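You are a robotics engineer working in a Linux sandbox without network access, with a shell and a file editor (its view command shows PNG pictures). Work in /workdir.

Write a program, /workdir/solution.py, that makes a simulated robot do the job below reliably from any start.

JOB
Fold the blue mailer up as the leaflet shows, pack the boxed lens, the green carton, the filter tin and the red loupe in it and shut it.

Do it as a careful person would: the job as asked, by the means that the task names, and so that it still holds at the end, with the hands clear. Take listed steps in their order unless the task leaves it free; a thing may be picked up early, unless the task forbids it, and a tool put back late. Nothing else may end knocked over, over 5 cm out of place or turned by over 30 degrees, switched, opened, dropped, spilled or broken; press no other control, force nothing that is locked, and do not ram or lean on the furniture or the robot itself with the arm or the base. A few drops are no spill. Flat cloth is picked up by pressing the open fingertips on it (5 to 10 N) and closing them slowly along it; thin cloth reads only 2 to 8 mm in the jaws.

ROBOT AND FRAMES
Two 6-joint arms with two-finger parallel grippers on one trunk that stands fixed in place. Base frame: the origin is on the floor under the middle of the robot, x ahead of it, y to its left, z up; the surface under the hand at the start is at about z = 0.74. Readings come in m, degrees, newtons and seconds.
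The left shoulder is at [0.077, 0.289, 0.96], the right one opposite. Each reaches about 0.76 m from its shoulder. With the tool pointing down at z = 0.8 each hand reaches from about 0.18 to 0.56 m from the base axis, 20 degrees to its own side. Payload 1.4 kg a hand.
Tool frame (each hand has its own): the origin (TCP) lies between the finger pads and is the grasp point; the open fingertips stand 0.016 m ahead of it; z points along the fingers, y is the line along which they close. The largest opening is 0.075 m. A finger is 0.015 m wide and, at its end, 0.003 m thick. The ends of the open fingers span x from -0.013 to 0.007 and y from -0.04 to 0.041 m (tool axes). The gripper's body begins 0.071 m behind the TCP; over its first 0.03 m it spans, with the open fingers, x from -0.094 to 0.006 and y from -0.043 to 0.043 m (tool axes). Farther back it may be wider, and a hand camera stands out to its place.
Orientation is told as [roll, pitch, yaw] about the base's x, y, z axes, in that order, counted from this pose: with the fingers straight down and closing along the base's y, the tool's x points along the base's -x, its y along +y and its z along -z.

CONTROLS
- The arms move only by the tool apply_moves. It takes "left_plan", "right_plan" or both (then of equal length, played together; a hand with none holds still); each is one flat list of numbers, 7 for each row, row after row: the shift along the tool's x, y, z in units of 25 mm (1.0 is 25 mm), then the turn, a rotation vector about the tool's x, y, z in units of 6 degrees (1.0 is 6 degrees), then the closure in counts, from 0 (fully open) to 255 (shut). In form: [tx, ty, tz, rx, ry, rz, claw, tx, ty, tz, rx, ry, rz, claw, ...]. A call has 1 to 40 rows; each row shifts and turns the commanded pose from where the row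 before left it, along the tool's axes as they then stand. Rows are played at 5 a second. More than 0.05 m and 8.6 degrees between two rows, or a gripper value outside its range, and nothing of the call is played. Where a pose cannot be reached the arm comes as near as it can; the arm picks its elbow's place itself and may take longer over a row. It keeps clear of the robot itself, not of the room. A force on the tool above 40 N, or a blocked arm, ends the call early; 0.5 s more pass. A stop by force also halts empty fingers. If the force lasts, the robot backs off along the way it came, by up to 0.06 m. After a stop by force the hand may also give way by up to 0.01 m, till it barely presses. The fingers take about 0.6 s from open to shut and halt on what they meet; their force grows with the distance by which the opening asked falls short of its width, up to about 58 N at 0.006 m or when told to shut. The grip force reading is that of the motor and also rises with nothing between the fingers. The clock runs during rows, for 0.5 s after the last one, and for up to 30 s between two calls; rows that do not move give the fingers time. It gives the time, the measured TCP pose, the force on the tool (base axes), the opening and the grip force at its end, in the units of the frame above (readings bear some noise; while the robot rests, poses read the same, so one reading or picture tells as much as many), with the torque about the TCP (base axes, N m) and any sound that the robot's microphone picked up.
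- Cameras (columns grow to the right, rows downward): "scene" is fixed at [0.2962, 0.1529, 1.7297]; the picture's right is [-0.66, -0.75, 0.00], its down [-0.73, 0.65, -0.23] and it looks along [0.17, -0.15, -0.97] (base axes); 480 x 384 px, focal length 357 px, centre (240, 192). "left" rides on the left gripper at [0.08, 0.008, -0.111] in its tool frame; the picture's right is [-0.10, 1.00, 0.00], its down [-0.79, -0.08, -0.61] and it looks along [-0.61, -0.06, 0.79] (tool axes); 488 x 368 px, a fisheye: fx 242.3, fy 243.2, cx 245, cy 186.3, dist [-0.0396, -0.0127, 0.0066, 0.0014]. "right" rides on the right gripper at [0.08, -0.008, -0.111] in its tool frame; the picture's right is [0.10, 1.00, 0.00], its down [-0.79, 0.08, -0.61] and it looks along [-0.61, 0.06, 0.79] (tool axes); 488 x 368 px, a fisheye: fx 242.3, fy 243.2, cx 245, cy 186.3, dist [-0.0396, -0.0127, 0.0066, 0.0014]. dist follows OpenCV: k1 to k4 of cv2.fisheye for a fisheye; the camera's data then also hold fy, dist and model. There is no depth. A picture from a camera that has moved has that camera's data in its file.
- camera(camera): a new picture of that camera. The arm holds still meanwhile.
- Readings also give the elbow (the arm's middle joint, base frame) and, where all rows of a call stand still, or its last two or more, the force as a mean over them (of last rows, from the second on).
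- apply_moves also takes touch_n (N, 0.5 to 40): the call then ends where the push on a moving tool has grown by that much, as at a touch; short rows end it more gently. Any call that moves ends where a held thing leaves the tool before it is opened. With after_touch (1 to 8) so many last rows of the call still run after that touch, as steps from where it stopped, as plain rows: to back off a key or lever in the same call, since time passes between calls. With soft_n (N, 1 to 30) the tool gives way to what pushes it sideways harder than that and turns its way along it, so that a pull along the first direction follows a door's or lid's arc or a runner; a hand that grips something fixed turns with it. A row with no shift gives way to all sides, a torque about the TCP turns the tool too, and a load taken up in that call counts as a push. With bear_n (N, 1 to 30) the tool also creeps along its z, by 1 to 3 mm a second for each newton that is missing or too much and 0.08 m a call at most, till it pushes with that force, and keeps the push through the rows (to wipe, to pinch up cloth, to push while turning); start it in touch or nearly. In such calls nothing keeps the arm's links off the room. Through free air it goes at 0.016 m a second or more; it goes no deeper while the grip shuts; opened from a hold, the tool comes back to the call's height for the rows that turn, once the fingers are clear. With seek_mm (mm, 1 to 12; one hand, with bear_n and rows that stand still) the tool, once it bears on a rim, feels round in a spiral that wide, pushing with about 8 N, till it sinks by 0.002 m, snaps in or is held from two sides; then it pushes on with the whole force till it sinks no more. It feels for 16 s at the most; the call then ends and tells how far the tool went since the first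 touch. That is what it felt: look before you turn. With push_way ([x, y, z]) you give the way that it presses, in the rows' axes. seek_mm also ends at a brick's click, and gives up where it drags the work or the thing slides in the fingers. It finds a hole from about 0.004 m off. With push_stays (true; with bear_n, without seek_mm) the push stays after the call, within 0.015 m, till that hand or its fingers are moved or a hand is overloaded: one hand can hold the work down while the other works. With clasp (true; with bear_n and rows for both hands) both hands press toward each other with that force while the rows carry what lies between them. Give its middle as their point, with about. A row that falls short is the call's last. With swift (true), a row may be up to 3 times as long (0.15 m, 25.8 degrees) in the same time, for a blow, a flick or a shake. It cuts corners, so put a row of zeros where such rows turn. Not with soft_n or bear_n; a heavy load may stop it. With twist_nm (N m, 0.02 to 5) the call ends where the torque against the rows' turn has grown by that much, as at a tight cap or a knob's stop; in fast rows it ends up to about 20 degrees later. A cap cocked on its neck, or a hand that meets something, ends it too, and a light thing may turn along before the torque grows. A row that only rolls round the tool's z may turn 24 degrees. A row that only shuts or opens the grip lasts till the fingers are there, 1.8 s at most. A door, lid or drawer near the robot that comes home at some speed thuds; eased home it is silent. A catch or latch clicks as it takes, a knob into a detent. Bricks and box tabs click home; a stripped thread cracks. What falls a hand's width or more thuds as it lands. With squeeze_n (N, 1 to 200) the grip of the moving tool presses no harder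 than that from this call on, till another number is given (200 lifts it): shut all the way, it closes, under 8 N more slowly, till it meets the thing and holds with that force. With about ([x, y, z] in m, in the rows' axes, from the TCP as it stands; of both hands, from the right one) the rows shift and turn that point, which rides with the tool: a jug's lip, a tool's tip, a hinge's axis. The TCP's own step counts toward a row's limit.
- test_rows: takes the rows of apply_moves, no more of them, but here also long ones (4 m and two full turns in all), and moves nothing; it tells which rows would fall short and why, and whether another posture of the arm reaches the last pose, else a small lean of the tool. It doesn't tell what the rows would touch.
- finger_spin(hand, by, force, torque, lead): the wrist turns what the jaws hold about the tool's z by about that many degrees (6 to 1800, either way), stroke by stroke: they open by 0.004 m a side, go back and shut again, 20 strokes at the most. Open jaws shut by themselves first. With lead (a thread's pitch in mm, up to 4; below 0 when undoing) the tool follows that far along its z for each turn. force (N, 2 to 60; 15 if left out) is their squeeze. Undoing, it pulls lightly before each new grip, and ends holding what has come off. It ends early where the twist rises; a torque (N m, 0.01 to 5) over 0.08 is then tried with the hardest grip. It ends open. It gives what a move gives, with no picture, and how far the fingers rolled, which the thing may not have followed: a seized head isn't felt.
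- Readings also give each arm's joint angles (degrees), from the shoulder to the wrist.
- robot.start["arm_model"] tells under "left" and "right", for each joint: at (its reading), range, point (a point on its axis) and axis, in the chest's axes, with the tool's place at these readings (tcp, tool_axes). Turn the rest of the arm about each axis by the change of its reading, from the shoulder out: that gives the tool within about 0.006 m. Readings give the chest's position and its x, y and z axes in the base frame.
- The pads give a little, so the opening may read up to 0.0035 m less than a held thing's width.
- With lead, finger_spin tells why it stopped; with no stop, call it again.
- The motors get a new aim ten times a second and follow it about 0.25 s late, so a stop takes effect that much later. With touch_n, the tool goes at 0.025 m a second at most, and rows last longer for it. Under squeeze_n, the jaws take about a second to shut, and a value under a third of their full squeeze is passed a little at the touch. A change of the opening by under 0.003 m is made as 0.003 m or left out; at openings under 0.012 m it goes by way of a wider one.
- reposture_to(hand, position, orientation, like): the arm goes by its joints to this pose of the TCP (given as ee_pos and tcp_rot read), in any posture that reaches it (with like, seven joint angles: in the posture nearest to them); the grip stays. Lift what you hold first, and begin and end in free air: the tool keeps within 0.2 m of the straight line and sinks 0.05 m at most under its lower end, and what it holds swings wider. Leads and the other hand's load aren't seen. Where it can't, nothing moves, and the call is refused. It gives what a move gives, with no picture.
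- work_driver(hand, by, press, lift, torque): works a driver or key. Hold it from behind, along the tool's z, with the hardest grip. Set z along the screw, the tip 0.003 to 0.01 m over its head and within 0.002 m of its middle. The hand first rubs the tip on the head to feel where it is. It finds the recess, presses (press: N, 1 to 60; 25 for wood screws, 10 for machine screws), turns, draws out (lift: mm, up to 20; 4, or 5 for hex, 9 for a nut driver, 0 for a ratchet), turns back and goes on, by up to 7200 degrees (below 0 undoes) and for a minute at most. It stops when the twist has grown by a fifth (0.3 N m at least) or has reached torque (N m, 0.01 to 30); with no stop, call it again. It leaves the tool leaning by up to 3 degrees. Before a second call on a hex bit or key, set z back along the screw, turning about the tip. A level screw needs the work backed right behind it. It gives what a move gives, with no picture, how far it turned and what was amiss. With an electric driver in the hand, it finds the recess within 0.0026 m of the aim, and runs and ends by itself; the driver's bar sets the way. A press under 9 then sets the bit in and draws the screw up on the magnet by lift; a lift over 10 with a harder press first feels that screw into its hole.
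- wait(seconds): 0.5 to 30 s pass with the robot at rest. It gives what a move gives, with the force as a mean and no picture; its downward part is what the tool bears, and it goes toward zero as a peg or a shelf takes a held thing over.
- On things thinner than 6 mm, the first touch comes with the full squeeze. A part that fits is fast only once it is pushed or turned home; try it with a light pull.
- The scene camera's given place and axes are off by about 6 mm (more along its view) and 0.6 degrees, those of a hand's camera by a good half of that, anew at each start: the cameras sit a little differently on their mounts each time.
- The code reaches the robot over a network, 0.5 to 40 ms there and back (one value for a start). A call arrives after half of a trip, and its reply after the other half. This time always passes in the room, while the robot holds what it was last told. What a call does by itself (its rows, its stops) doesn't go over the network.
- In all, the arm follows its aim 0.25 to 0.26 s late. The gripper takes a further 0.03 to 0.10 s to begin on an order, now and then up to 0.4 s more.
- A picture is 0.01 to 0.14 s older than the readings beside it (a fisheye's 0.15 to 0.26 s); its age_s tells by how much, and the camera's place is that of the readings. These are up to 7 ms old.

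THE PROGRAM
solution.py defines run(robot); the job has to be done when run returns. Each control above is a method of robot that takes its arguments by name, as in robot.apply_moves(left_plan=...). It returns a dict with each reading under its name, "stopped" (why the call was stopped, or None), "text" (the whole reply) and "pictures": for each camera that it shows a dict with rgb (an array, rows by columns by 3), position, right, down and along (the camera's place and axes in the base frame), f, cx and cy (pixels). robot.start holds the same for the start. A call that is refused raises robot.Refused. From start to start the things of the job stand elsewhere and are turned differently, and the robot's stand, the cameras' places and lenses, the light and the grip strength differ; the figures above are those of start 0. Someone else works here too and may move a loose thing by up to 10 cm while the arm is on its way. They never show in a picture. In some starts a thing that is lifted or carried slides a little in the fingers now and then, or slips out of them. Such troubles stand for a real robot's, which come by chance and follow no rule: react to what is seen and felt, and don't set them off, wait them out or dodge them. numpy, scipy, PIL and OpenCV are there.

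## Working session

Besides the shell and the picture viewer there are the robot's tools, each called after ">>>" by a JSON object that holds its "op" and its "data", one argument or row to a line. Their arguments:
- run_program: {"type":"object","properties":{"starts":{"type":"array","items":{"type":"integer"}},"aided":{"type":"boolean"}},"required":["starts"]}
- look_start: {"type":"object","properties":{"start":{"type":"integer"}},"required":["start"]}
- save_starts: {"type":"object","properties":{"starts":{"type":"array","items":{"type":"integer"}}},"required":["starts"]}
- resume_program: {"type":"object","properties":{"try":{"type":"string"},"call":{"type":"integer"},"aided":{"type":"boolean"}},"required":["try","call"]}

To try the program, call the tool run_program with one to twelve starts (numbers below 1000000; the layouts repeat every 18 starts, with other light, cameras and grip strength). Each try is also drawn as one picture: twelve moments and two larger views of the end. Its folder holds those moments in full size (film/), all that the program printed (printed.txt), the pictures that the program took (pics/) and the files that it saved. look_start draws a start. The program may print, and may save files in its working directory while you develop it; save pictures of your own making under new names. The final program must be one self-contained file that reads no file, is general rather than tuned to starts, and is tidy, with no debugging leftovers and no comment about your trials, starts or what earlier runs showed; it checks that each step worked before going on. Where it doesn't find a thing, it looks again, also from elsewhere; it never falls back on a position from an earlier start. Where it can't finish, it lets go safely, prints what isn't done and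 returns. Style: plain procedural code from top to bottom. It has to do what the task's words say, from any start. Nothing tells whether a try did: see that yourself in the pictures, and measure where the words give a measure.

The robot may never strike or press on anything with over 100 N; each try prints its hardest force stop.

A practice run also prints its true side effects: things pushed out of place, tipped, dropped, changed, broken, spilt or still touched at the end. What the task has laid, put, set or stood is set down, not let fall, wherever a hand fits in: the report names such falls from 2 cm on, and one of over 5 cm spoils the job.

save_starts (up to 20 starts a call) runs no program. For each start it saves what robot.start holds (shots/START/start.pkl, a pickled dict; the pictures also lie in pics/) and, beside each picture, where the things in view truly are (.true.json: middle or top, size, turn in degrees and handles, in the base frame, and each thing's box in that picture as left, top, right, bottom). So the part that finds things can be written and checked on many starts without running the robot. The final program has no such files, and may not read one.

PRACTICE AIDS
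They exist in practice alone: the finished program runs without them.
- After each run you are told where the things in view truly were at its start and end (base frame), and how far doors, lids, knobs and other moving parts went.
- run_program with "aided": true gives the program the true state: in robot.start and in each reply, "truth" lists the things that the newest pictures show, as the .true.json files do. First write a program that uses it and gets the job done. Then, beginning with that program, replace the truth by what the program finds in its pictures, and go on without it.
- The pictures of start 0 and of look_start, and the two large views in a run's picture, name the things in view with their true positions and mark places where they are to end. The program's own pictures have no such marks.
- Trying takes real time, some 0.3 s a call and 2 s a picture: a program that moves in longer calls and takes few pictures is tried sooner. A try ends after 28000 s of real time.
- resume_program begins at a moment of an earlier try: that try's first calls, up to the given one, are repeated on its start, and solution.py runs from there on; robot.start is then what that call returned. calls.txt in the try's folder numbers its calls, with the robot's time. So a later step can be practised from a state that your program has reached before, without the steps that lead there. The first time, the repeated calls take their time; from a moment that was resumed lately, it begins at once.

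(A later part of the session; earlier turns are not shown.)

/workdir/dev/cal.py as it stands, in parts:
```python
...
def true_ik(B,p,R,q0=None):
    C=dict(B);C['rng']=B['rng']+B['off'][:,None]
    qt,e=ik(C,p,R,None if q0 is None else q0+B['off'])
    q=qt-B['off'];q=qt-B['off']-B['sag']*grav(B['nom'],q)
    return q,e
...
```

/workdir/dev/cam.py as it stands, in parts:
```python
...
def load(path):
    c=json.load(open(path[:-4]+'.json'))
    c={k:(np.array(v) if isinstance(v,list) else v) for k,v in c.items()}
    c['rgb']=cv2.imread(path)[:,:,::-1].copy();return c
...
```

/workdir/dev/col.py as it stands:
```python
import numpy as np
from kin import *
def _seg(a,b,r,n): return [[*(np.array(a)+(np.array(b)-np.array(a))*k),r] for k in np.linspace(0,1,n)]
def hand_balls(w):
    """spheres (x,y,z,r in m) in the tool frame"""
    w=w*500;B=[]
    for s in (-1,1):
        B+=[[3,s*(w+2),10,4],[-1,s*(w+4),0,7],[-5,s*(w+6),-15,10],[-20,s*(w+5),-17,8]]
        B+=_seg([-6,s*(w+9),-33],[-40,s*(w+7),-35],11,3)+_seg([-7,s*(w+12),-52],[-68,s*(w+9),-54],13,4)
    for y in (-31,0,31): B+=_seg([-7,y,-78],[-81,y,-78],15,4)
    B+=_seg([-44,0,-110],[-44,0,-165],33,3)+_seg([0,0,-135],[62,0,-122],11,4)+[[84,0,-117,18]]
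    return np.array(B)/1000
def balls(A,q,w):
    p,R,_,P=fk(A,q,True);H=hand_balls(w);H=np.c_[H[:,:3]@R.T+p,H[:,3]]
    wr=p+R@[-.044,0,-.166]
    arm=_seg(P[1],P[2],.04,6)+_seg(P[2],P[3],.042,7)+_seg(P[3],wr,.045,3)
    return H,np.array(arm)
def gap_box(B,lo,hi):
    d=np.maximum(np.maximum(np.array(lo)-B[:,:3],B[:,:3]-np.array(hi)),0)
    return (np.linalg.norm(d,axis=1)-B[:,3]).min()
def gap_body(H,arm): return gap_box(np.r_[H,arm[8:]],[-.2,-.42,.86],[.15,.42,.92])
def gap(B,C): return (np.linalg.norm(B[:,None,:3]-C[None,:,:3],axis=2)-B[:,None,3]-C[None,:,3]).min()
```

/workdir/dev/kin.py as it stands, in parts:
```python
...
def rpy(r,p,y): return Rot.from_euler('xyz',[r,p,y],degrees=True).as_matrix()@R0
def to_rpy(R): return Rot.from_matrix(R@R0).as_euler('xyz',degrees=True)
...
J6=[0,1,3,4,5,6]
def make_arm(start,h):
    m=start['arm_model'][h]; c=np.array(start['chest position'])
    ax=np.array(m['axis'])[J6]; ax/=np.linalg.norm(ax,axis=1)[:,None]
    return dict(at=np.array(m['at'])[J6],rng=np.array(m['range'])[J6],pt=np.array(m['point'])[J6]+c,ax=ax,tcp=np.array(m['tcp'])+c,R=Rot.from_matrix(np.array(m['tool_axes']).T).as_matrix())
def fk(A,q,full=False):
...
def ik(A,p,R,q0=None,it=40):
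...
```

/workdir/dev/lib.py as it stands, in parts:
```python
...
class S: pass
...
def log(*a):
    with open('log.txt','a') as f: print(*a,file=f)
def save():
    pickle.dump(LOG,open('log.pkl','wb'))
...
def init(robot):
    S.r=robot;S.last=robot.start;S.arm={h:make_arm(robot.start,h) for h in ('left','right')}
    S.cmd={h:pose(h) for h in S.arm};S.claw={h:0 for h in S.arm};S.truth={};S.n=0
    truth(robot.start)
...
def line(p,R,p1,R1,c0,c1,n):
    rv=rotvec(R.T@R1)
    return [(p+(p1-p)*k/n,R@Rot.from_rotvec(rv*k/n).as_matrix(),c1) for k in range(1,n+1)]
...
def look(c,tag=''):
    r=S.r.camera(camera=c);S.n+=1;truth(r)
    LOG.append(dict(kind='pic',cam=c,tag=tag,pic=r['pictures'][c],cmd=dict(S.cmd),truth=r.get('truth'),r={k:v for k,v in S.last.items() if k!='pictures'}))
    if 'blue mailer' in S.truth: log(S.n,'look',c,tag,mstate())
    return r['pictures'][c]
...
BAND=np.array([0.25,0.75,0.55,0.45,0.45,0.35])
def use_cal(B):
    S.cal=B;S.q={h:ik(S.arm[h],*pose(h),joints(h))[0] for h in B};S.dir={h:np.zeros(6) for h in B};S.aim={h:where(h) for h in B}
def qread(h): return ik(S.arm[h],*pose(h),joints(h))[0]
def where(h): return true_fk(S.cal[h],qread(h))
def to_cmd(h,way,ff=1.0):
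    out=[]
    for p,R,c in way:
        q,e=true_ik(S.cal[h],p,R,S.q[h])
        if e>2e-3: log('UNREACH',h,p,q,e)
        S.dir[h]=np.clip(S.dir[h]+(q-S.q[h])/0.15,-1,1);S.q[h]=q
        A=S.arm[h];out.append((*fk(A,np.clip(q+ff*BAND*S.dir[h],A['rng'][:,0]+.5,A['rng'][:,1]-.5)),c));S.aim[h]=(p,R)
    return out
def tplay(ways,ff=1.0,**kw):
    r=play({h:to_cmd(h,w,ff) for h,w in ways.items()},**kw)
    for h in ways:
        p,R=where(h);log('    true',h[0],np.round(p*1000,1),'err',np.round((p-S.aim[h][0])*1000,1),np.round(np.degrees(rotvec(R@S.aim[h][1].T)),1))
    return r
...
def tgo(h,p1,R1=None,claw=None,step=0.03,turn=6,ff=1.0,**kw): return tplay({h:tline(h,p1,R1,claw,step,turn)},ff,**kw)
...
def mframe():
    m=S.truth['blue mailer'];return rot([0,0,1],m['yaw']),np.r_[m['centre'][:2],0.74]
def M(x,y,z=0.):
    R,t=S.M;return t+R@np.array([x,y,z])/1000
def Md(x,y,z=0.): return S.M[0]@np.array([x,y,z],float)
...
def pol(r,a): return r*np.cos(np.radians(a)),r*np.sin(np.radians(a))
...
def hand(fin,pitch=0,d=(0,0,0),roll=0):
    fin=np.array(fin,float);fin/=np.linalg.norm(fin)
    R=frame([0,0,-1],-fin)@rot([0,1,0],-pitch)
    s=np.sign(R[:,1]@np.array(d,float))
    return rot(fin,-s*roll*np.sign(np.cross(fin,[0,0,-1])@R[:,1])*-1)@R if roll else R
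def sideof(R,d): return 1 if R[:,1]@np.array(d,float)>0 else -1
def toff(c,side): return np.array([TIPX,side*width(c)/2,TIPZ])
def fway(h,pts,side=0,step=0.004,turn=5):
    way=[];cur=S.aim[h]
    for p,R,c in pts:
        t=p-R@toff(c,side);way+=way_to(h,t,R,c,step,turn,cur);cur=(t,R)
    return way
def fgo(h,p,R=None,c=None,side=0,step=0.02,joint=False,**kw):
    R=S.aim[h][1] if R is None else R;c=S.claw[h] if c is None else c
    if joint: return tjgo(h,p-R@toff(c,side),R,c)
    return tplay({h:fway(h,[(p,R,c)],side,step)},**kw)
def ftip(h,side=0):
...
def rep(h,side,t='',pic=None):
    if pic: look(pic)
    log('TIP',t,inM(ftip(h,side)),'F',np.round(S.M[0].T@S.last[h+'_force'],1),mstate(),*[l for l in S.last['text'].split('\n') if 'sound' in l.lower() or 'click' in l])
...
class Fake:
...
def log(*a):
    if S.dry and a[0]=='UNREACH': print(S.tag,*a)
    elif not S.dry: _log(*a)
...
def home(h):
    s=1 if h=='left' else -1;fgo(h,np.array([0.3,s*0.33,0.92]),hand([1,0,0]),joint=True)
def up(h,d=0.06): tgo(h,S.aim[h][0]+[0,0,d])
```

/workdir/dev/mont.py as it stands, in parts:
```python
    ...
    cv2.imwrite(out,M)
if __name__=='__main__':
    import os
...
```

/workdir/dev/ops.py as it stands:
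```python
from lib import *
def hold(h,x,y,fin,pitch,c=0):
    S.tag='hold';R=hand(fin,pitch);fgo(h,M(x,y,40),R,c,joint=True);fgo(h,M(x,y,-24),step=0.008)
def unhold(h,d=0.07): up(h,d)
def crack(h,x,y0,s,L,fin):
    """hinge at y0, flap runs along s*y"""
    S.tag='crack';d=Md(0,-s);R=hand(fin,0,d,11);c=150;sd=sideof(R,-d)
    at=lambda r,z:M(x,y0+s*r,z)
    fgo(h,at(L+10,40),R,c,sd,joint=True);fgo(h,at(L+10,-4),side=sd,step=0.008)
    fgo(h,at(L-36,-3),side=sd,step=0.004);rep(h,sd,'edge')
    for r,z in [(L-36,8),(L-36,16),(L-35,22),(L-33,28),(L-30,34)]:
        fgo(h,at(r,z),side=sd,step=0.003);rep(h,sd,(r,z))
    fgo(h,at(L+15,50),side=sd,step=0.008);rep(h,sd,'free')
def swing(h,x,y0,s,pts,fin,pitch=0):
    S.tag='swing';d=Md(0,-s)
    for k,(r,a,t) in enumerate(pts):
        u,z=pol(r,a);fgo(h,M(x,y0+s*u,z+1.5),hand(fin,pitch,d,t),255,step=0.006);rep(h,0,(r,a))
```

>>> {"op": "run_program", "data": {
  "starts": [7,4],
  "aided": true
}}

```text
start 7: the program ran to its end; ended at 165 s after 55 calls; force stops 0; side effects: mailer is still touched; mailer back is still touched; picture: runs/022_start7/film.png
truly, at the start (base frame, m): blue mailer middle [0.346, -0.045, 0.741], turned -90.0 degrees; boxed lens middle [0.488, 0.225, 0.753], turned 117.0 degrees; blue mailer inside top [0.35, -0.045, 0.743], turned -90.0 degrees; green carton middle [0.392, 0.282, 0.751], turned 154.0 degrees; filter tin middle [0.4, -0.363, 0.75], turned -111.0 degrees; red loupe middle [0.481, -0.302, 0.754], turned 150.0 degrees; blue mailer right inner wall middle [0.345, -0.232, 0.741], turned to 0.0 degrees (shut 90.0, open 0.0); blue mailer right wall top middle [0.345, -0.2, 0.741], turned to 0.0 degrees (shut 90.0, open 0.0); blue mailer right outer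 wall middle [0.346, -0.168, 0.741], turned to -0.0 degrees (shut 90.0, open 0.0); blue mailer right back ear middle [0.432, -0.162, 0.741], turned to 0.0 degrees (shut 90.0, open 0.0); blue mailer right front ear middle [0.259, -0.161, 0.741], turned to -0.0 degrees (shut 90.0, open 0.0); blue mailer right lid wing middle [0.521, -0.149, 0.741], turned to 0.0 degrees (shut 90.0, open 0.0); blue mailer left front ear middle [0.26, 0.071, 0.741], turned to -0.0 degrees (shut 90.0, open 0.0); blue mailer left outer wall middle [0.347, 0.077, 0.741], turned to -0.0 degrees (shut 90.0, open 0.0); blue mailer left wall top middle [0.347, 0.11, 0.741], turned to 0.0 degrees (shut 90.0, open 0.0); blue mailer back wall middle [0.434, -0.046, 0.741], turned to -0.0 degrees (shut 90.0, open 0.0)
truly, at the end (base frame, m): blue mailer middle [0.347, -0.047, 0.741], turned -90.0 degrees; boxed lens middle [0.488, 0.225, 0.753], turned 117.0 degrees; blue mailer inside top [0.351, -0.047, 0.743], turned -90.0 degrees; green carton middle [0.392, 0.282, 0.751], turned 154.0 degrees; filter tin middle [0.4, -0.363, 0.75], turned -111.0 degrees; red loupe middle [0.481, -0.302, 0.754], turned 150.0 degrees; blue mailer back wall middle [0.435, -0.047, 0.741], turned to -0.0 degrees (shut 90.0, open 0.0); blue mailer right back ear middle [0.433, -0.161, 0.751], turned to 20.9 degrees (shut 90.0, open 0.0); blue mailer right outer wall middle [0.347, -0.169, 0.742], turned to 0.0 degrees (shut 90.0, open 0.0); blue mailer right lid wing middle [0.522, -0.151, 0.742], turned to 0.0 degrees (shut 90.0, open 0.0); blue mailer left back ear middle [0.434, 0.069, 0.742], turned to 0.0 degrees (shut 90.0, open 0.0); blue mailer left outer wall middle [0.347, 0.076, 0.741], turned to 0.0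 degrees (shut 90.0, open 0.0); blue mailer right wall top middle [0.347, -0.202, 0.742], turned to -0.0 degrees (shut 90.0, open 0.0); blue mailer front wall middle [0.259, -0.047, 0.742], turned to -0.0 degrees (shut 90.0, open 0.0); blue mailer lid middle [0.522, -0.047, 0.741], turned to 0.0 degrees (shut 90.0, open 0.0); blue mailer right inner wall middle [0.347, -0.233, 0.742], turned to -0.0 degrees (shut 90.0, open 0.0)
truly, parts that move: blue mailer right inner wall turns from 90 (shut) to 0 (open) degrees: 0 at the start, 0 to 0 on the way, -0 at the end; blue mailer right wall top turns from 90 (shut) to 0 (open) degrees: 0 at the start, 0 to 0 on the way, -0 at the end; blue mailer right outer wall turns from 90 (shut) to 0 (open) degrees: -0 at the start, -0 to -0 on the way, 0 at the end; blue mailer right back ear turns from 90 (shut) to 0 (open) degrees: 0 at the start, 0 to 91.9 on the way, 20.9 at the end; blue mailer right front ear turns from 90 (shut) to 0 (open) degrees: -0 at the start, -0 to -0 on the way, -0 at the end; blue mailer right lid wing turns from 90 (shut) to 0 (open) degrees: 0 at the start, 0 to 0 on the way, 0 at the end; blue mailer left front ear turns from 90 (shut) to 0 (open) degrees: -0 at the start, -0 to -0 on the way, 0 at the end; blue mailer left outer wall turns from 90 (shut) to 0 (open) degrees: -0 at the start, -0 to -0 on the way, 0 at the end

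start 4: the program ran to its end; ended at 56 s after 37 calls; force stops 1, the hardest at 42 N; side effects: none; picture: runs/022_start4/film.png
truly, at the start (base frame, m): blue mailer middle [0.368, 0.029, 0.741], turned -2.0 degrees; boxed lens middle [0.557, 0.261, 0.753], turned -4.0 degrees; blue mailer inside top [0.368, 0.033, 0.743], turned -2.0 degrees; green carton middle [0.381, 0.359, 0.751], turned -169.0 degrees; filter tin middle [0.271, -0.317, 0.75], turned -48.0 degrees; red loupe middle [0.526, -0.381, 0.754], turned -46.0 degrees; blue mailer lid middle [0.374, 0.204, 0.741], turned to -0.0 degrees (shut 90.0, open 0.0); blue mailer back wall middle [0.371, 0.117, 0.741], turned to -0.0 degrees (shut 90.0, open 0.0); blue mailer left lid wing middle [0.271, 0.209, 0.741], turned to 0.0 degrees (shut 90.0, open 0.0); blue mailer front wall middle [0.364, -0.058, 0.741], turned to 0.0 degrees (shut 90.0, open 0.0); blue mailer left back ear middle [0.255, 0.12, 0.741], turned to 0.0 degrees (shut 90.0, open 0.0); blue mailer tuck flap middle [0.377, 0.286, 0.741], turned to -0.0 degrees (shut 90.0, open 0.0); blue mailer right lid wing middle [0.478, 0.201, 0.741], turned to 0.0 degrees (shut 90.0, open 0.0); blue mailer right back ear middle [0.487, 0.111, 0.741], turned to 0.0 degrees (shut 90.0, open 0.0); blue mailer right front ear middle [0.48, -0.062, 0.741], turned to -0.0 degrees (shut 90.0, open 0.0); blue mailer left front ear middle [0.248, -0.053, 0.741], turned to -0.0 degrees (shut 90.0, open 0.0)
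truly, at the end (base frame, m): blue mailer middle [0.37, 0.042, 0.742], turned 0.0 degrees; boxed lens middle [0.557, 0.261, 0.753], turned -4.0 degrees; blue mailer inside top [0.37, 0.046, 0.743], turned 0.0 degrees; green carton middle [0.381, 0.359, 0.751], turned -169.0 degrees; filter tin middle [0.271, -0.317, 0.75], turned -48.0 degrees; red loupe middle [0.526, -0.381, 0.754], turned -46.0 degrees; blue mailer front wall middle [0.369, -0.046, 0.742], turned to 0.0 degrees (shut 90.0, open 0.0); blue mailer right outer wall middle [0.492, 0.041, 0.741], turned to -0.0 degrees (shut 90.0, open 0.0); blue mailer right front ear middle [0.485, -0.045, 0.742], turned to 0.0 degrees (shut 90.0, open 0.0); blue mailer back wall middle [0.37, 0.13, 0.741], turned to -0.0 degrees (shut 90.0, open 0.0); blue mailer right wall top middle [0.524, 0.041, 0.742], turned to 0.0 degrees (shut 90.0, open 0.0); blue mailer right back ear middle [0.486, 0.128, 0.742], turned to 0.0 degrees (shut 90.0, open 0.0); blue mailer left outer wall middle [0.247, 0.042, 0.742], turned to 0.0 degrees (shut 90.0, open 0.0); blue mailer right inner wall middle [0.556, 0.041, 0.742], turned to 0.0 degrees (shut 90.0, open 0.0); blue mailer left front ear middle [0.253, -0.044, 0.742], turned to 0.0 degrees (shut 90.0, open 0.0); blue mailer left back ear middle [0.254, 0.129, 0.742], turned to 0.0 degrees (shut 90.0, open 0.0)
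truly, parts that move: blue mailer lid turns from 90 (shut) to 0 (open) degrees: -0 at the start, -0 to -0 on the way, 0 at the end; blue mailer back wall turns from 90 (shut) to 0 (open) degrees: -0 at the start, -0 to -0 on the way, -0 at the end; blue mailer left lid wing turns from 90 (shut) to 0 (open) degrees: 0 at the start, 0 to 0 on the way, 0 at the end; blue mailer front wall turns from 90 (shut) to 0 (open) degrees: 0 at the start, 0 to 0 on the way, 0 at the end; blue mailer left back ear turns from 90 (shut) to 0 (open) degrees: 0 at the start, 0 to 0 on the way, 0 at the end; blue mailer tuck flap turns from 90 (shut) to 0 (open) degrees: -0 at the start, -0 to -0 on the way, -0 at the end; blue mailer right lid wing turns from 90 (shut) to 0 (open) degrees: 0 at the start, 0 to 0 on the way, 0 at the end; blue mailer right back ear turns from 90 (shut) to 0 (open) degrees: 0 at the start, 0 to 0 on the way, 0 at the end
```

```bash
cd /workdir; grep -h 'TIP' runs/02[23]_start*/log.txt | cut -c1-200
```

```text
TIP hold [29.1 54.9  5.3] F [-0.9  1.1  4. ] M [0.368, 0.029, 0.742] yaw -2.0 tilt 0 
TIP edge [ 26.3 -90.6   4.4] F [-1.  -5.4  5.8] M [0.368, 0.029, 0.741] yaw -2.0 tilt 0 
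TIP [ 0.366  1.546 -0.368]
TIP (0, 6) [ 25.4 -74.9   6.2] F [-0.3 -1.9  1.6] M [0.368, 0.029, 0.741] yaw -2.0 tilt 0 
TIP (0, 12) [ 26.5 -67.    6.8] F [ 0.4 -1.   0.3] M [0.368, 0.029, 0.742] yaw -2.0 tilt 0 
TIP (0, 18) [ 30.5 -62.7  12. ] F [-0.5  0.5 -0.3] M [0.368, 0.029, 0.742] yaw -2.0 tilt 0 
TIP (2, 24) [ 31.4 -62.7  19.1] F [ 1.6  1.1 -0.1] M [0.368, 0.029, 0.742] yaw -2.0 tilt 0 
TIP (8, 30) [ 28.  -70.4  24.5] F [ 1.2  0.4 -0.3] M [0.368, 0.029, 0.742] yaw -2.0 tilt 0 
TIP (20, 36) [ 27.2 -82.7  29.2] F [ 1.8  0.8 -0.2] M [0.368, 0.029, 0.742] yaw -2.0 tilt 0 
TIP free [  29.3 -131.4   45.2] F [ 1.5  0.1 -0.1] M [0.368, 0.029, 0.742] yaw -2.0 tilt 0 
TIP (45, 5) [  30.  -105.2    2.4] F [-1.6 -0.5  1.3] M [0.369, 0.04, 0.742] yaw 0.0 tilt 0 
TIP (43, 30) [ 28.8 -96.5  17.7] F [ 0.  -0.4 -0.5] M [0.37, 0.042, 0.742] yaw 0.0 tilt 0 
TIP (43, 60) [ 29.3 -80.5  32.9] F [-0.9 -0.  -0.8] M [0.37, 0.042, 0.742] yaw 0.0 tilt 0 
TIP (43, 90) [ 27.8 -59.2  40.2] F [-2.2 -0.9 -0.6] M [0.37, 0.042, 0.742] yaw 0.0 tilt 0 
TIP (43, 110) [ 28.1 -45.3  36.8] F [-1.4 -0.6  1. ] M [0.37, 0.042, 0.742] yaw 0.0 tilt 0 
TIP (45, 125) [ 28.3 -34.   33.7] F [-1.9 -1.  -1. ] M [0.37, 0.042, 0.742] yaw 0.0 tilt 0 
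TIP (45, 140) [ 27.2 -25.7  26.2] F [-1.2 -1.8  0.6] M [0.37, 0.042, 0.742] yaw 0.0 tilt 0 
TIP (45, 155) [ 29.5 -18.5  15. ] F [-1.7 -2.2  0.7] M [0.37, 0.042, 0.742] yaw 0.0 tilt 0 
TIP (45, 170) [ 30.7 -15.    5.7] F [-0.5 -0.9  1.3] M [0.37, 0.042, 0.742] yaw 0.0 tilt 0 
TIP (45, 185) [ 30.8 -14.4   4.2] F [ 1.  -0.2  6.4] M [0.37, 0.042, 0.741] yaw 0.0 tilt 0 
TIP (48, 200) [ 30.7 -14.5   3.5] F [ 0.3 -1.7  9.7] M [0.37, 0.042, 0.741] yaw 0.0 tilt 0 
TIP  [ 30.7 -14.5   3.5] F [ 0.3 -1.7  9.7] M [0.37, 0.042, 0.741] yaw 0.0 tilt 0 
TIP rest [ 29.2 -10.1  94. ] F [ 0.6  0.7 -0.1] M [0.37, 0.042, 0.742] yaw 0.0 tilt 0 
TIP (33, -3) [143.6  79.8   0.2] F [ 5.3 -1.3  1.8] M [0.346, -0.045, 0.741] yaw -90.0 tilt 0 
TIP (33, 8) [143.9  80.2   3.8] F [5.2 0.4 0.1] M [0.346, -0.045, 0.741] yaw -90.0 tilt 0 rbe=2
TIP (33, 16) [143.1  80.2  12.3] F [ 3.9  0.4 -1.3] M [0.346, -0.045, 0.741] yaw -90.0 tilt 0 rbe=11
TIP (33, 22) [141.9  80.5  18.6] F [ 1.9  0.7 -0.2] M [0.346, -0.045, 0.741] yaw -90.0 tilt 0 rbe=18
TIP (33, 28) [139.9  80.3  24.9] F [ 1.7 -0.3 -0.3] M [0.346, -0.045, 0.741] yaw -90.0 tilt 0 rbe=25
TIP (33, 34) [137.   80.3  31.1] F [ 2.3 -0.5 -0.4] M [0.346, -0.045, 0.741] yaw -90.0 tilt 0 rbe=32
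TIP free [161.2  78.1  48.1] F [-1.1  0.7  0.8] M [0.346, -0.045, 0.741] yaw -90.0 tilt 0 rbe=10
TIP (40, 85, 25) [98.5 78.9 38.9] F [ 1.2  0.7 -0.2] M [0.346, -0.045, 0.741] yaw -90.0 tilt 0 rbe=84
TIP (65, 35, 25) [143.6  78.9  38.3] F [0.1 0.5 0.1] M [0.346, -0.045, 0.741] yaw -90.0 tilt 0 rbe=40
TIP (40, 85, 25) [88.8 81.4 56.1] F [ 1.1 -0.6  4.7] M [0.346, -0.045, 0.741] yaw -90.0 tilt 0 rbe=92
TIP (65, 35, 25) [141.   82.   46.8] F [-0.7  0.1  0. ] M [0.346, -0.046, 0.741] yaw -90.0 tilt 0 rbe=45
TIP (40, 85, 25) [98.5 78.1 38.9] F [ 1.6 -0.5 -0.7] M [0.346, -0.046, 0.741] yaw -90.0 tilt 0 rbe=84
TIP held [96.  80.9 42.5] F [ 1.1  0.1 -0.3] M [0.347, -0.046, 0.741] yaw -90.0 tilt 0 rbe=89
TIP (65, 35, 25) [143.8  77.4  38.9] F [-0.3 -0.6 -0.1] M [0.347, -0.046, 0.741] yaw -90.0 tilt 0 rbe=50
TIP later [144.3  77.8  39.2] F [-0.1  0.4 -0.9] M [0.347, -0.046, 0.741] yaw -90.0 tilt 0 rbe=50
TIP (40, 33, 0) [124.4  79.9  21.8] F [ 0.6 -1.4  0.4] M [0.347, -0.047, 0.741] yaw -90.0 tilt 0 rbe=30
TIP (40, 95, 0) [87.8 80.1 41.7] F [-0.3  0.  -0.4] M [0.347, -0.047, 0.741] yaw -90.0 tilt 0 rbe=40
TIP (40, 18, 0) [129.1  81.2  14.4] F [ 0.5 -0.8  1.5] M [0.347, -0.047, 0.741] yaw -90.0 tilt 0 rbe=17
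TIP (40, 95, 0) [89.  79.5 42.3] F [ 0.1 -1.2 -0.2] M [0.347, -0.047, 0.741] yaw -90.0 tilt 0 rbe=35
TIP (40, 3, 0) [130.6  80.5   5.1] F [-0.6 -0.3  0.9] M [0.347, -0.047, 0.741] yaw -90.0 tilt 0 rbe=3
TIP (40, 95, 0) [89.1 79.  42.2] F [ 0.1 -1.4 -0.2] M [0.347, -0.047, 0.741] yaw -90.0 tilt 0 rbe=21
```

```bash
cd /workdir; cat > /tmp/t.py <<'E'
import sys,glob;sys.path.insert(0,'/workdir/dev')
from lib import *
for run in ['016_start7','017_start7','019_start7','021_start4','022_start4']:
  st=pickle.load(open(f'shots/{run.split("start")[1]}/start.pkl','rb'));X=[];Y=[]
  for d in pickle.load(open(f'runs/{run}/log.pkl','rb')):
    if d['kind']!='move' or d['r']['stopped']: continue
    for h in ('left','right'):
        A=make_arm(st,h);r=d['r'];q=ik(A,np.array(r[h+'_ee_pos']),rpy(*r[h+'_tcp_rot']),np.array(r[h+'_joint angles'])[J6])[0]
        qc=ik(A,*d['cmd'][h],q)[0];J=fk(A,q,True)[2]
        if np.linalg.norm(r[h+'_force'])>3 and np.abs(qc-q).max()<15: X.append(np.radians(qc-q));Y.append(-J.T@np.r_[r[h+'_force'],r[h+'_ft_torque']])
  X=np.array(X);Y=np.array(Y);k=(X*Y).sum(0)/(X*X).sum(0);print(run,len(X),k,(Y-k*X).std(0),Y.std(0))
E
python3 /tmp/t.py
```

```text
016_start7 22 [69.048 68.129 84.035 12.982 11.251 10.181] [0.251 0.459 0.375 0.187 0.146 0.029] [0.979 2.366 0.723 0.626 0.656 0.18 ]
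017_start7 26 [73.424 73.837 90.98  12.907 11.742  9.184] [0.359 0.458 0.306 0.175 0.094 0.036] [0.56  3.144 0.997 0.734 0.635 0.185]
019_start7 7 [67.333 62.289 66.565  9.151  8.616  7.078] [0.354 0.984 0.462 0.318 0.14  0.053] [0.551 0.506 0.828 0.612 0.272 0.144]
021_start4 37 [65.958 72.403 63.167  6.693 12.164 10.343] [0.34  0.497 0.315 0.199 0.1   0.042] [0.541 2.374 0.376 0.254 0.5   0.181]
022_start4 14 [11.682  9.547 60.757  1.334  2.089  3.915] [0.416 1.348 0.221 0.333 0.153 0.051] [0.349 0.902 0.618 0.306 0.215 0.069]
```

```bash
cd /workdir
python3 - <<'E'
s=open('dev/lib.py').read()
s=s.replace('''    for p,R,c in way:
        q,e=true_ik(S.cal[h],p,R,S.q[h])''','''    for p,R,c,*F in way:
        q,e=true_ik(S.cal[h],p,R,S.q[h]);S.F[h]=F=F[0] if F else np.zeros(3)
        dq=np.degrees(fk(S.arm[h],q,True)[2].T@np.r_[F,np.cross(R[:,2]*0.0135,F)]/KJ)''')
s=s.replace("np.clip(q+ff*BAND*S.dir[h],","np.clip(q+dq+ff*BAND*S.dir[h],")
s=s.replace("def use_cal(B):\n","KJ=np.array([75,75,75,11,11,10.])\ndef use_cal(B):\n    S.F={h:np.zeros(3) for h in B}\n")
s=s.replace('''def fgo(h,p,R=None,c=None,side=0,step=0.02,joint=False,**kw):''','''def fgo(h,p,R=None,c=None,side=0,step=0.02,joint=False,F=(0,0,0),**kw):''')
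s=s.replace('''    return tplay({h:fway(h,[(p,R,c)],side,step)},**kw)''','''    F=np.array(F,float);F0=S.F[h];w=fway(h,[(p,R,c)],side,step);n=int(np.ceil(np.linalg.norm(F-F0)/2))
    if len(w)<n: w=line(*S.aim[h],*w[-1][:2],0,c,n)
    return tplay({h:[(*a,F0+(F-F0)*(k+1)/len(w)) for k,a in enumerate(w)]},**kw)''')
s=s.replace("def up(h,d=0.06): tgo(h,S.aim[h][0]+[0,0,d])","def up(h,d=0.06):\n    p,R=S.aim[h];p=p+R@toff(0,0)\n    if S.F[h].any(): fgo(h,p+[0,0,.003])\n    fgo(h,p+[0,0,d])")
open('dev/lib.py','w').write(s)
s=open('dev/ops.py').read()
a=s.index('def hold');b=s.index('def swing')
s=s[:a]+'''def hold(h,x,y,fin,pitch,N=15,c=0):
    S.tag='hold';R=hand(fin,pitch);fgo(h,M(x,y,40),R,c,joint=True);fgo(h,M(x,y,1),step=0.008);fgo(h,M(x,y,1),F=(0,0,-N));rep(h,0,'hold')
def crack(h,x,y0,s,L,fin,Fc=11):
    """hinge at y0, flap runs along s*y"""
    S.tag='crack';d=Md(0,-s);R=hand(fin,0,d,12);c=100;sd=sideof(R,-d)
    at=lambda r,z:M(x,y0+s*r,z)
    fgo(h,at(L+9,40),R,c,sd,joint=True);fgo(h,at(L+9,-3),side=sd,step=0.008)
    fgo(h,at(L-4,-3),side=sd,step=0.004,F=d*2);fgo(h,at(L-2,-3),side=sd,F=d*Fc);rep(h,sd,'edge');log('TIP',to_rpy(where(h)[1]))
    for a,f,p in [(6,1,.15),(12,1,.3),(18,1,.3),(25,.9,.3),(33,.7,.25),(42,.5,.22),(50,.35,.2)]:
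        u,z=pol(1,a);fgo(h,at(u*(L-2),z*L),side=sd,step=0.003,F=Fc*(f*(d*u-[0,0,z])+p*(d*z+[0,0,u])));rep(h,sd,a)
    fgo(h,at(L*u+3,L*z),side=sd);fgo(h,at(L+15,50),side=sd,step=0.008);rep(h,sd,'free')
'''+s[b:]
open('dev/ops.py','w').write(s)
E
cat > solution.py <<'E'
import sys;sys.path.insert(0,'/workdir/dev')
from ops import *
def run(robot):
  init(robot);use_cal(pickle.load(open(f'/workdir/dev/B4.pkl','rb')));S.M=mframe()
  try:
    home('right');home('left')
    h='right';X=[1,0,0];L=58;d=Md(0,1);x=30;at=lambda r,z:M(x,-59-r,z)
    look(h);hold('left',x,40,Md(0,-1),38,20)
    crack(h,x,-59,-1,58,X);look(h)
    fgo(h,at(L+12,5),hand(X,0,d,40),255)
    swing(h,x,-59,-1,[(45,5,40),(43,30,40),(43,60,35),(43,90,25),(43,110,15)],X);up('left');home('left')
    swing(h,x,-59,-1,[(45,125,10),(45,140,0),(45,155,0),(45,170,0),(45,185,0),(48,200,0)],X);rep(h,0,'',h);fgo(h,at(-50,40));fgo(h,at(-50,100));rep(h,0,'rest',h)
  finally: save()
if __name__=='__main__': run(Fake(4))
E
cd /tmp && python3 /workdir/solution.py
```

```text
(no output)
```

>>> {"op": "run_program", "data": {
  "starts": [4],
  "aided": true
}}

```text
start 4: the program ran to its end; ended at 56 s after 39 calls; force stops 0; side effects: none; picture: runs/023_start4/film.png
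truly, at the start (base frame, m): blue mailer middle [0.368, 0.029, 0.741], turned -2.0 degrees; boxed lens middle [0.557, 0.261, 0.753], turned -4.0 degrees; blue mailer inside top [0.368, 0.033, 0.743], turned -2.0 degrees; green carton middle [0.381, 0.359, 0.751], turned -169.0 degrees; filter tin middle [0.271, -0.317, 0.75], turned -48.0 degrees; red loupe middle [0.526, -0.381, 0.754], turned -46.0 degrees; blue mailer lid middle [0.374, 0.204, 0.741], turned to -0.0 degrees (shut 90.0, open 0.0); blue mailer back wall middle [0.371, 0.117, 0.741], turned to -0.0 degrees (shut 90.0, open 0.0); blue mailer left lid wing middle [0.271, 0.209, 0.741], turned to 0.0 degrees (shut 90.0, open 0.0); blue mailer front wall middle [0.364, -0.058, 0.741], turned to 0.0 degrees (shut 90.0, open 0.0); blue mailer left back ear middle [0.255, 0.12, 0.741], turned to 0.0 degrees (shut 90.0, open 0.0); blue mailer tuck flap middle [0.377, 0.286, 0.741], turned to -0.0 degrees (shut 90.0, open 0.0); blue mailer right lid wing middle [0.478, 0.201, 0.741], turned to 0.0 degrees (shut 90.0, open 0.0); blue mailer right back ear middle [0.487, 0.111, 0.741], turned to 0.0 degrees (shut 90.0, open 0.0); blue mailer right front ear middle [0.48, -0.062, 0.741], turned to -0.0 degrees (shut 90.0, open 0.0); blue mailer left front ear middle [0.248, -0.053, 0.741], turned to -0.0 degrees (shut 90.0, open 0.0)
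truly, at the end (base frame, m): blue mailer middle [0.368, 0.029, 0.741], turned -2.0 degrees; boxed lens middle [0.557, 0.261, 0.753], turned -4.0 degrees; blue mailer inside top [0.368, 0.033, 0.743], turned -2.0 degrees; green carton middle [0.381, 0.359, 0.751], turned -169.0 degrees; filter tin middle [0.271, -0.317, 0.75], turned -48.0 degrees; red loupe middle [0.526, -0.381, 0.754], turned -46.0 degrees; blue mailer front wall middle [0.364, -0.059, 0.742], turned to 0.0 degrees (shut 90.0, open 0.0); blue mailer right outer wall middle [0.49, 0.025, 0.742], turned to 0.0 degrees (shut 90.0, open 0.0); blue mailer back wall middle [0.371, 0.117, 0.742], turned to 0.0 degrees (shut 90.0, open 0.0); blue mailer right front ear middle [0.48, -0.062, 0.742], turned to 0.0 degrees (shut 90.0, open 0.0); blue mailer right wall top middle [0.523, 0.023, 0.742], turned to -0.0 degrees (shut 90.0, open 0.0); blue mailer right back ear middle [0.487, 0.111, 0.742], turned to 0.0 degrees (shut 90.0, open 0.0); blue mailer right inner wall middle [0.554, 0.022, 0.742], turned to -0.0 degrees (shut 90.0, open 0.0); blue mailer left outer wall middle [0.245, 0.034, 0.742], turned to 0.0 degrees (shut 90.0, open 0.0); blue mailer left front ear middle [0.249, -0.053, 0.742], turned to 0.0 degrees (shut 90.0, open 0.0); blue mailer left back ear middle [0.255, 0.12, 0.742], turned to 0.0 degrees (shut 90.0, open 0.0)
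truly, parts that move: blue mailer lid turns from 90 (shut) to 0 (open) degrees: -0 at the start, -0 to -0 on the way, -0 at the end; blue mailer back wall turns from 90 (shut) to 0 (open) degrees: -0 at the start, -0 to -0 on the way, 0 at the end; blue mailer left lid wing turns from 90 (shut) to 0 (open) degrees: 0 at the start, 0 to 0 on the way, 0 at the end; blue mailer front wall turns from 90 (shut) to 0 (open) degrees: 0 at the start, 0 to 12.5 on the way, 0 at the end; blue mailer left back ear turns from 90 (shut) to 0 (open) degrees: 0 at the start, 0 to 0 on the way, 0 at the end; blue mailer tuck flap turns from 90 (shut) to 0 (open) degrees: -0 at the start, -0 to -0 on the way, -0 at the end; blue mailer right lid wing turns from 90 (shut) to 0 (open) degrees: 0 at the start, 0 to 0 on the way, 0 at the end; blue mailer right back ear turns from 90 (shut) to 0 (open) degrees: 0 at the start, 0 to 0 on the way, 0 at the end
```

```bash
cd /workdir; grep -h 'TIP' $(ls -d runs/*|tail -1)/log.txt | cut -c1-200
```

```text
TIP hold [26.9 43.8  0.6] F [-1.1  3.2 25.9] M [0.368, 0.029, 0.741] yaw -2.0 tilt 0 
TIP edge [  28.8 -111.2    3.2] F [-1.  -9.5  3.4] M [0.368, 0.029, 0.741] yaw -2.0 tilt 0 
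TIP [12.355  0.096 -0.273]
TIP 6 [  29.3 -111.1    5.7] F [ 0.3 -9.1 -1.8] M [0.368, 0.029, 0.741] yaw -2.0 tilt 0 fw=1
TIP 12 [  29.2 -110.5   10.7] F [  0.8 -10.1  -1.7] M [0.368, 0.029, 0.741] yaw -2.0 tilt 0 fw=6
TIP 18 [  29.1 -109.9   13.6] F [ -0.4 -10.   -1.8] M [0.368, 0.029, 0.742] yaw -2.0 tilt 0 fw=9
TIP 25 [  29.  -109.7   16.8] F [ 0.3 -9.4 -2.5] M [0.368, 0.029, 0.742] yaw -2.0 tilt 0 fw=12
TIP 33 [ 31.5 -72.1  31.7] F [ 0.5  0.9 -0.8] M [0.368, 0.029, 0.741] yaw -2.0 tilt 0 
TIP 42 [ 31.5 -72.1  40.9] F [-1.9 -0.4 -0.6] M [0.368, 0.029, 0.741] yaw -2.0 tilt 0 
TIP 50 [ 31.3 -74.8  44.7] F [-0.2 -1.2 -0.3] M [0.368, 0.029, 0.741] yaw -2.0 tilt 0 
TIP free [  28.1 -132.1   48.8] F [ 1.7  0.7 -0.7] M [0.368, 0.029, 0.741] yaw -2.0 tilt 0 
TIP (45, 5) [  30.  -103.1    5.3] F [-0.8 -0.7  1.1] M [0.368, 0.029, 0.741] yaw -2.0 tilt 0 
TIP (43, 30) [ 30.1 -96.3  22.3] F [ 0.3 -0.8 -0.4] M [0.368, 0.029, 0.741] yaw -2.0 tilt 0 
TIP (43, 60) [ 28.6 -80.4  39.1] F [-1.1 -0.3 -0.3] M [0.368, 0.029, 0.741] yaw -2.0 tilt 0 
TIP (43, 90) [ 28.2 -61.3  44. ] F [-0.7 -1.2  0.2] M [0.368, 0.029, 0.741] yaw -2.0 tilt 0 
TIP (43, 110) [ 27.6 -46.3  42.2] F [-1.2 -0.5  0.6] M [0.368, 0.029, 0.741] yaw -2.0 tilt 0 
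TIP (45, 125) [ 28.8 -33.9  38.3] F [-1.9 -1.1 -0.3] M [0.368, 0.029, 0.742] yaw -2.0 tilt 0 
TIP (45, 140) [ 30.1 -25.6  30.6] F [-1.9 -2.3 -0.6] M [0.368, 0.029, 0.742] yaw -2.0 tilt 0 
TIP (45, 155) [ 31.9 -17.7  22. ] F [-0.4 -0.9  0. ] M [0.368, 0.029, 0.742] yaw -2.0 tilt 0 
TIP (45, 170) [ 30.5 -15.6   9.6] F [-1.3 -0.9  0.5] M [0.368, 0.029, 0.742] yaw -2.0 tilt 0 
TIP (45, 185) [ 29.5 -15.    4.6] F [-0.4 -1.   4.6] M [0.368, 0.029, 0.741] yaw -2.0 tilt 0 
TIP (48, 200) [ 29.1 -14.9   3.5] F [-0.4 -1.8  7.8] M [0.368, 0.029, 0.741] yaw -2.0 tilt 0 
TIP  [ 29.1 -14.9   3.5] F [-0.4 -1.8  7.8] M [0.368, 0.029, 0.741] yaw -2.0 tilt 0 
TIP rest [ 29.7 -12.1  99.2] F [-1.4 -0.4 -0.1] M [0.368, 0.029, 0.741] yaw -2.0 tilt 0 
```

```bash
cd /workdir; ls; ls dev runs; cat solution.py
```

```text
dev
pics
runs
shots
solution.py
start0
view
dev:
B4.pkl
B7.pkl
__pycache__
cal.py
cal7.pkl
cam.py
col.py
geo.py
kin.py
lib.py
model.py
mont.py
ops.py
t.py
vis0.py

runs:
002_start15
003_start9
004_start7
005_start7
006_start7
007_start7
008_start7
009_start7
010_start7
011_start7
012_start7
013_start7
014_start7
015_start7
016_start7
017_start7
018_start7
019_start7
020_start4
021_start4
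022_start4
022_start7
023_start4
import sys;sys.path.insert(0,'/workdir/dev')
from ops import *
def run(robot):
  init(robot);use_cal(pickle.load(open(f'/workdir/dev/B4.pkl','rb')));S.M=mframe()
  try:
    home('right');home('left')
    h='right';X=[1,0,0];L=58;d=Md(0,1);x=30;at=lambda r,z:M(x,-59-r,z)
    look(h);hold('left',x,40,Md(0,-1),38,20)
    crack(h,x,-59,-1,58,X);look(h)
    fgo(h,at(L+12,5),hand(X,0,d,40),255)
    swing(h,x,-59,-1,[(45,5,40),(43,30,40),(43,60,35),(43,90,25),(43,110,15)],X);up('left');home('left')
    swing(h,x,-59,-1,[(45,125,10),(45,140,0),(45,155,0),(45,170,0),(45,185,0),(48,200,0)],X);rep(h,0,'',h);fgo(h,at(-50,40));fgo(h,at(-50,100));rep(h,0,'rest',h)
  finally: save()
if __name__=='__main__': run(Fake(4))
```

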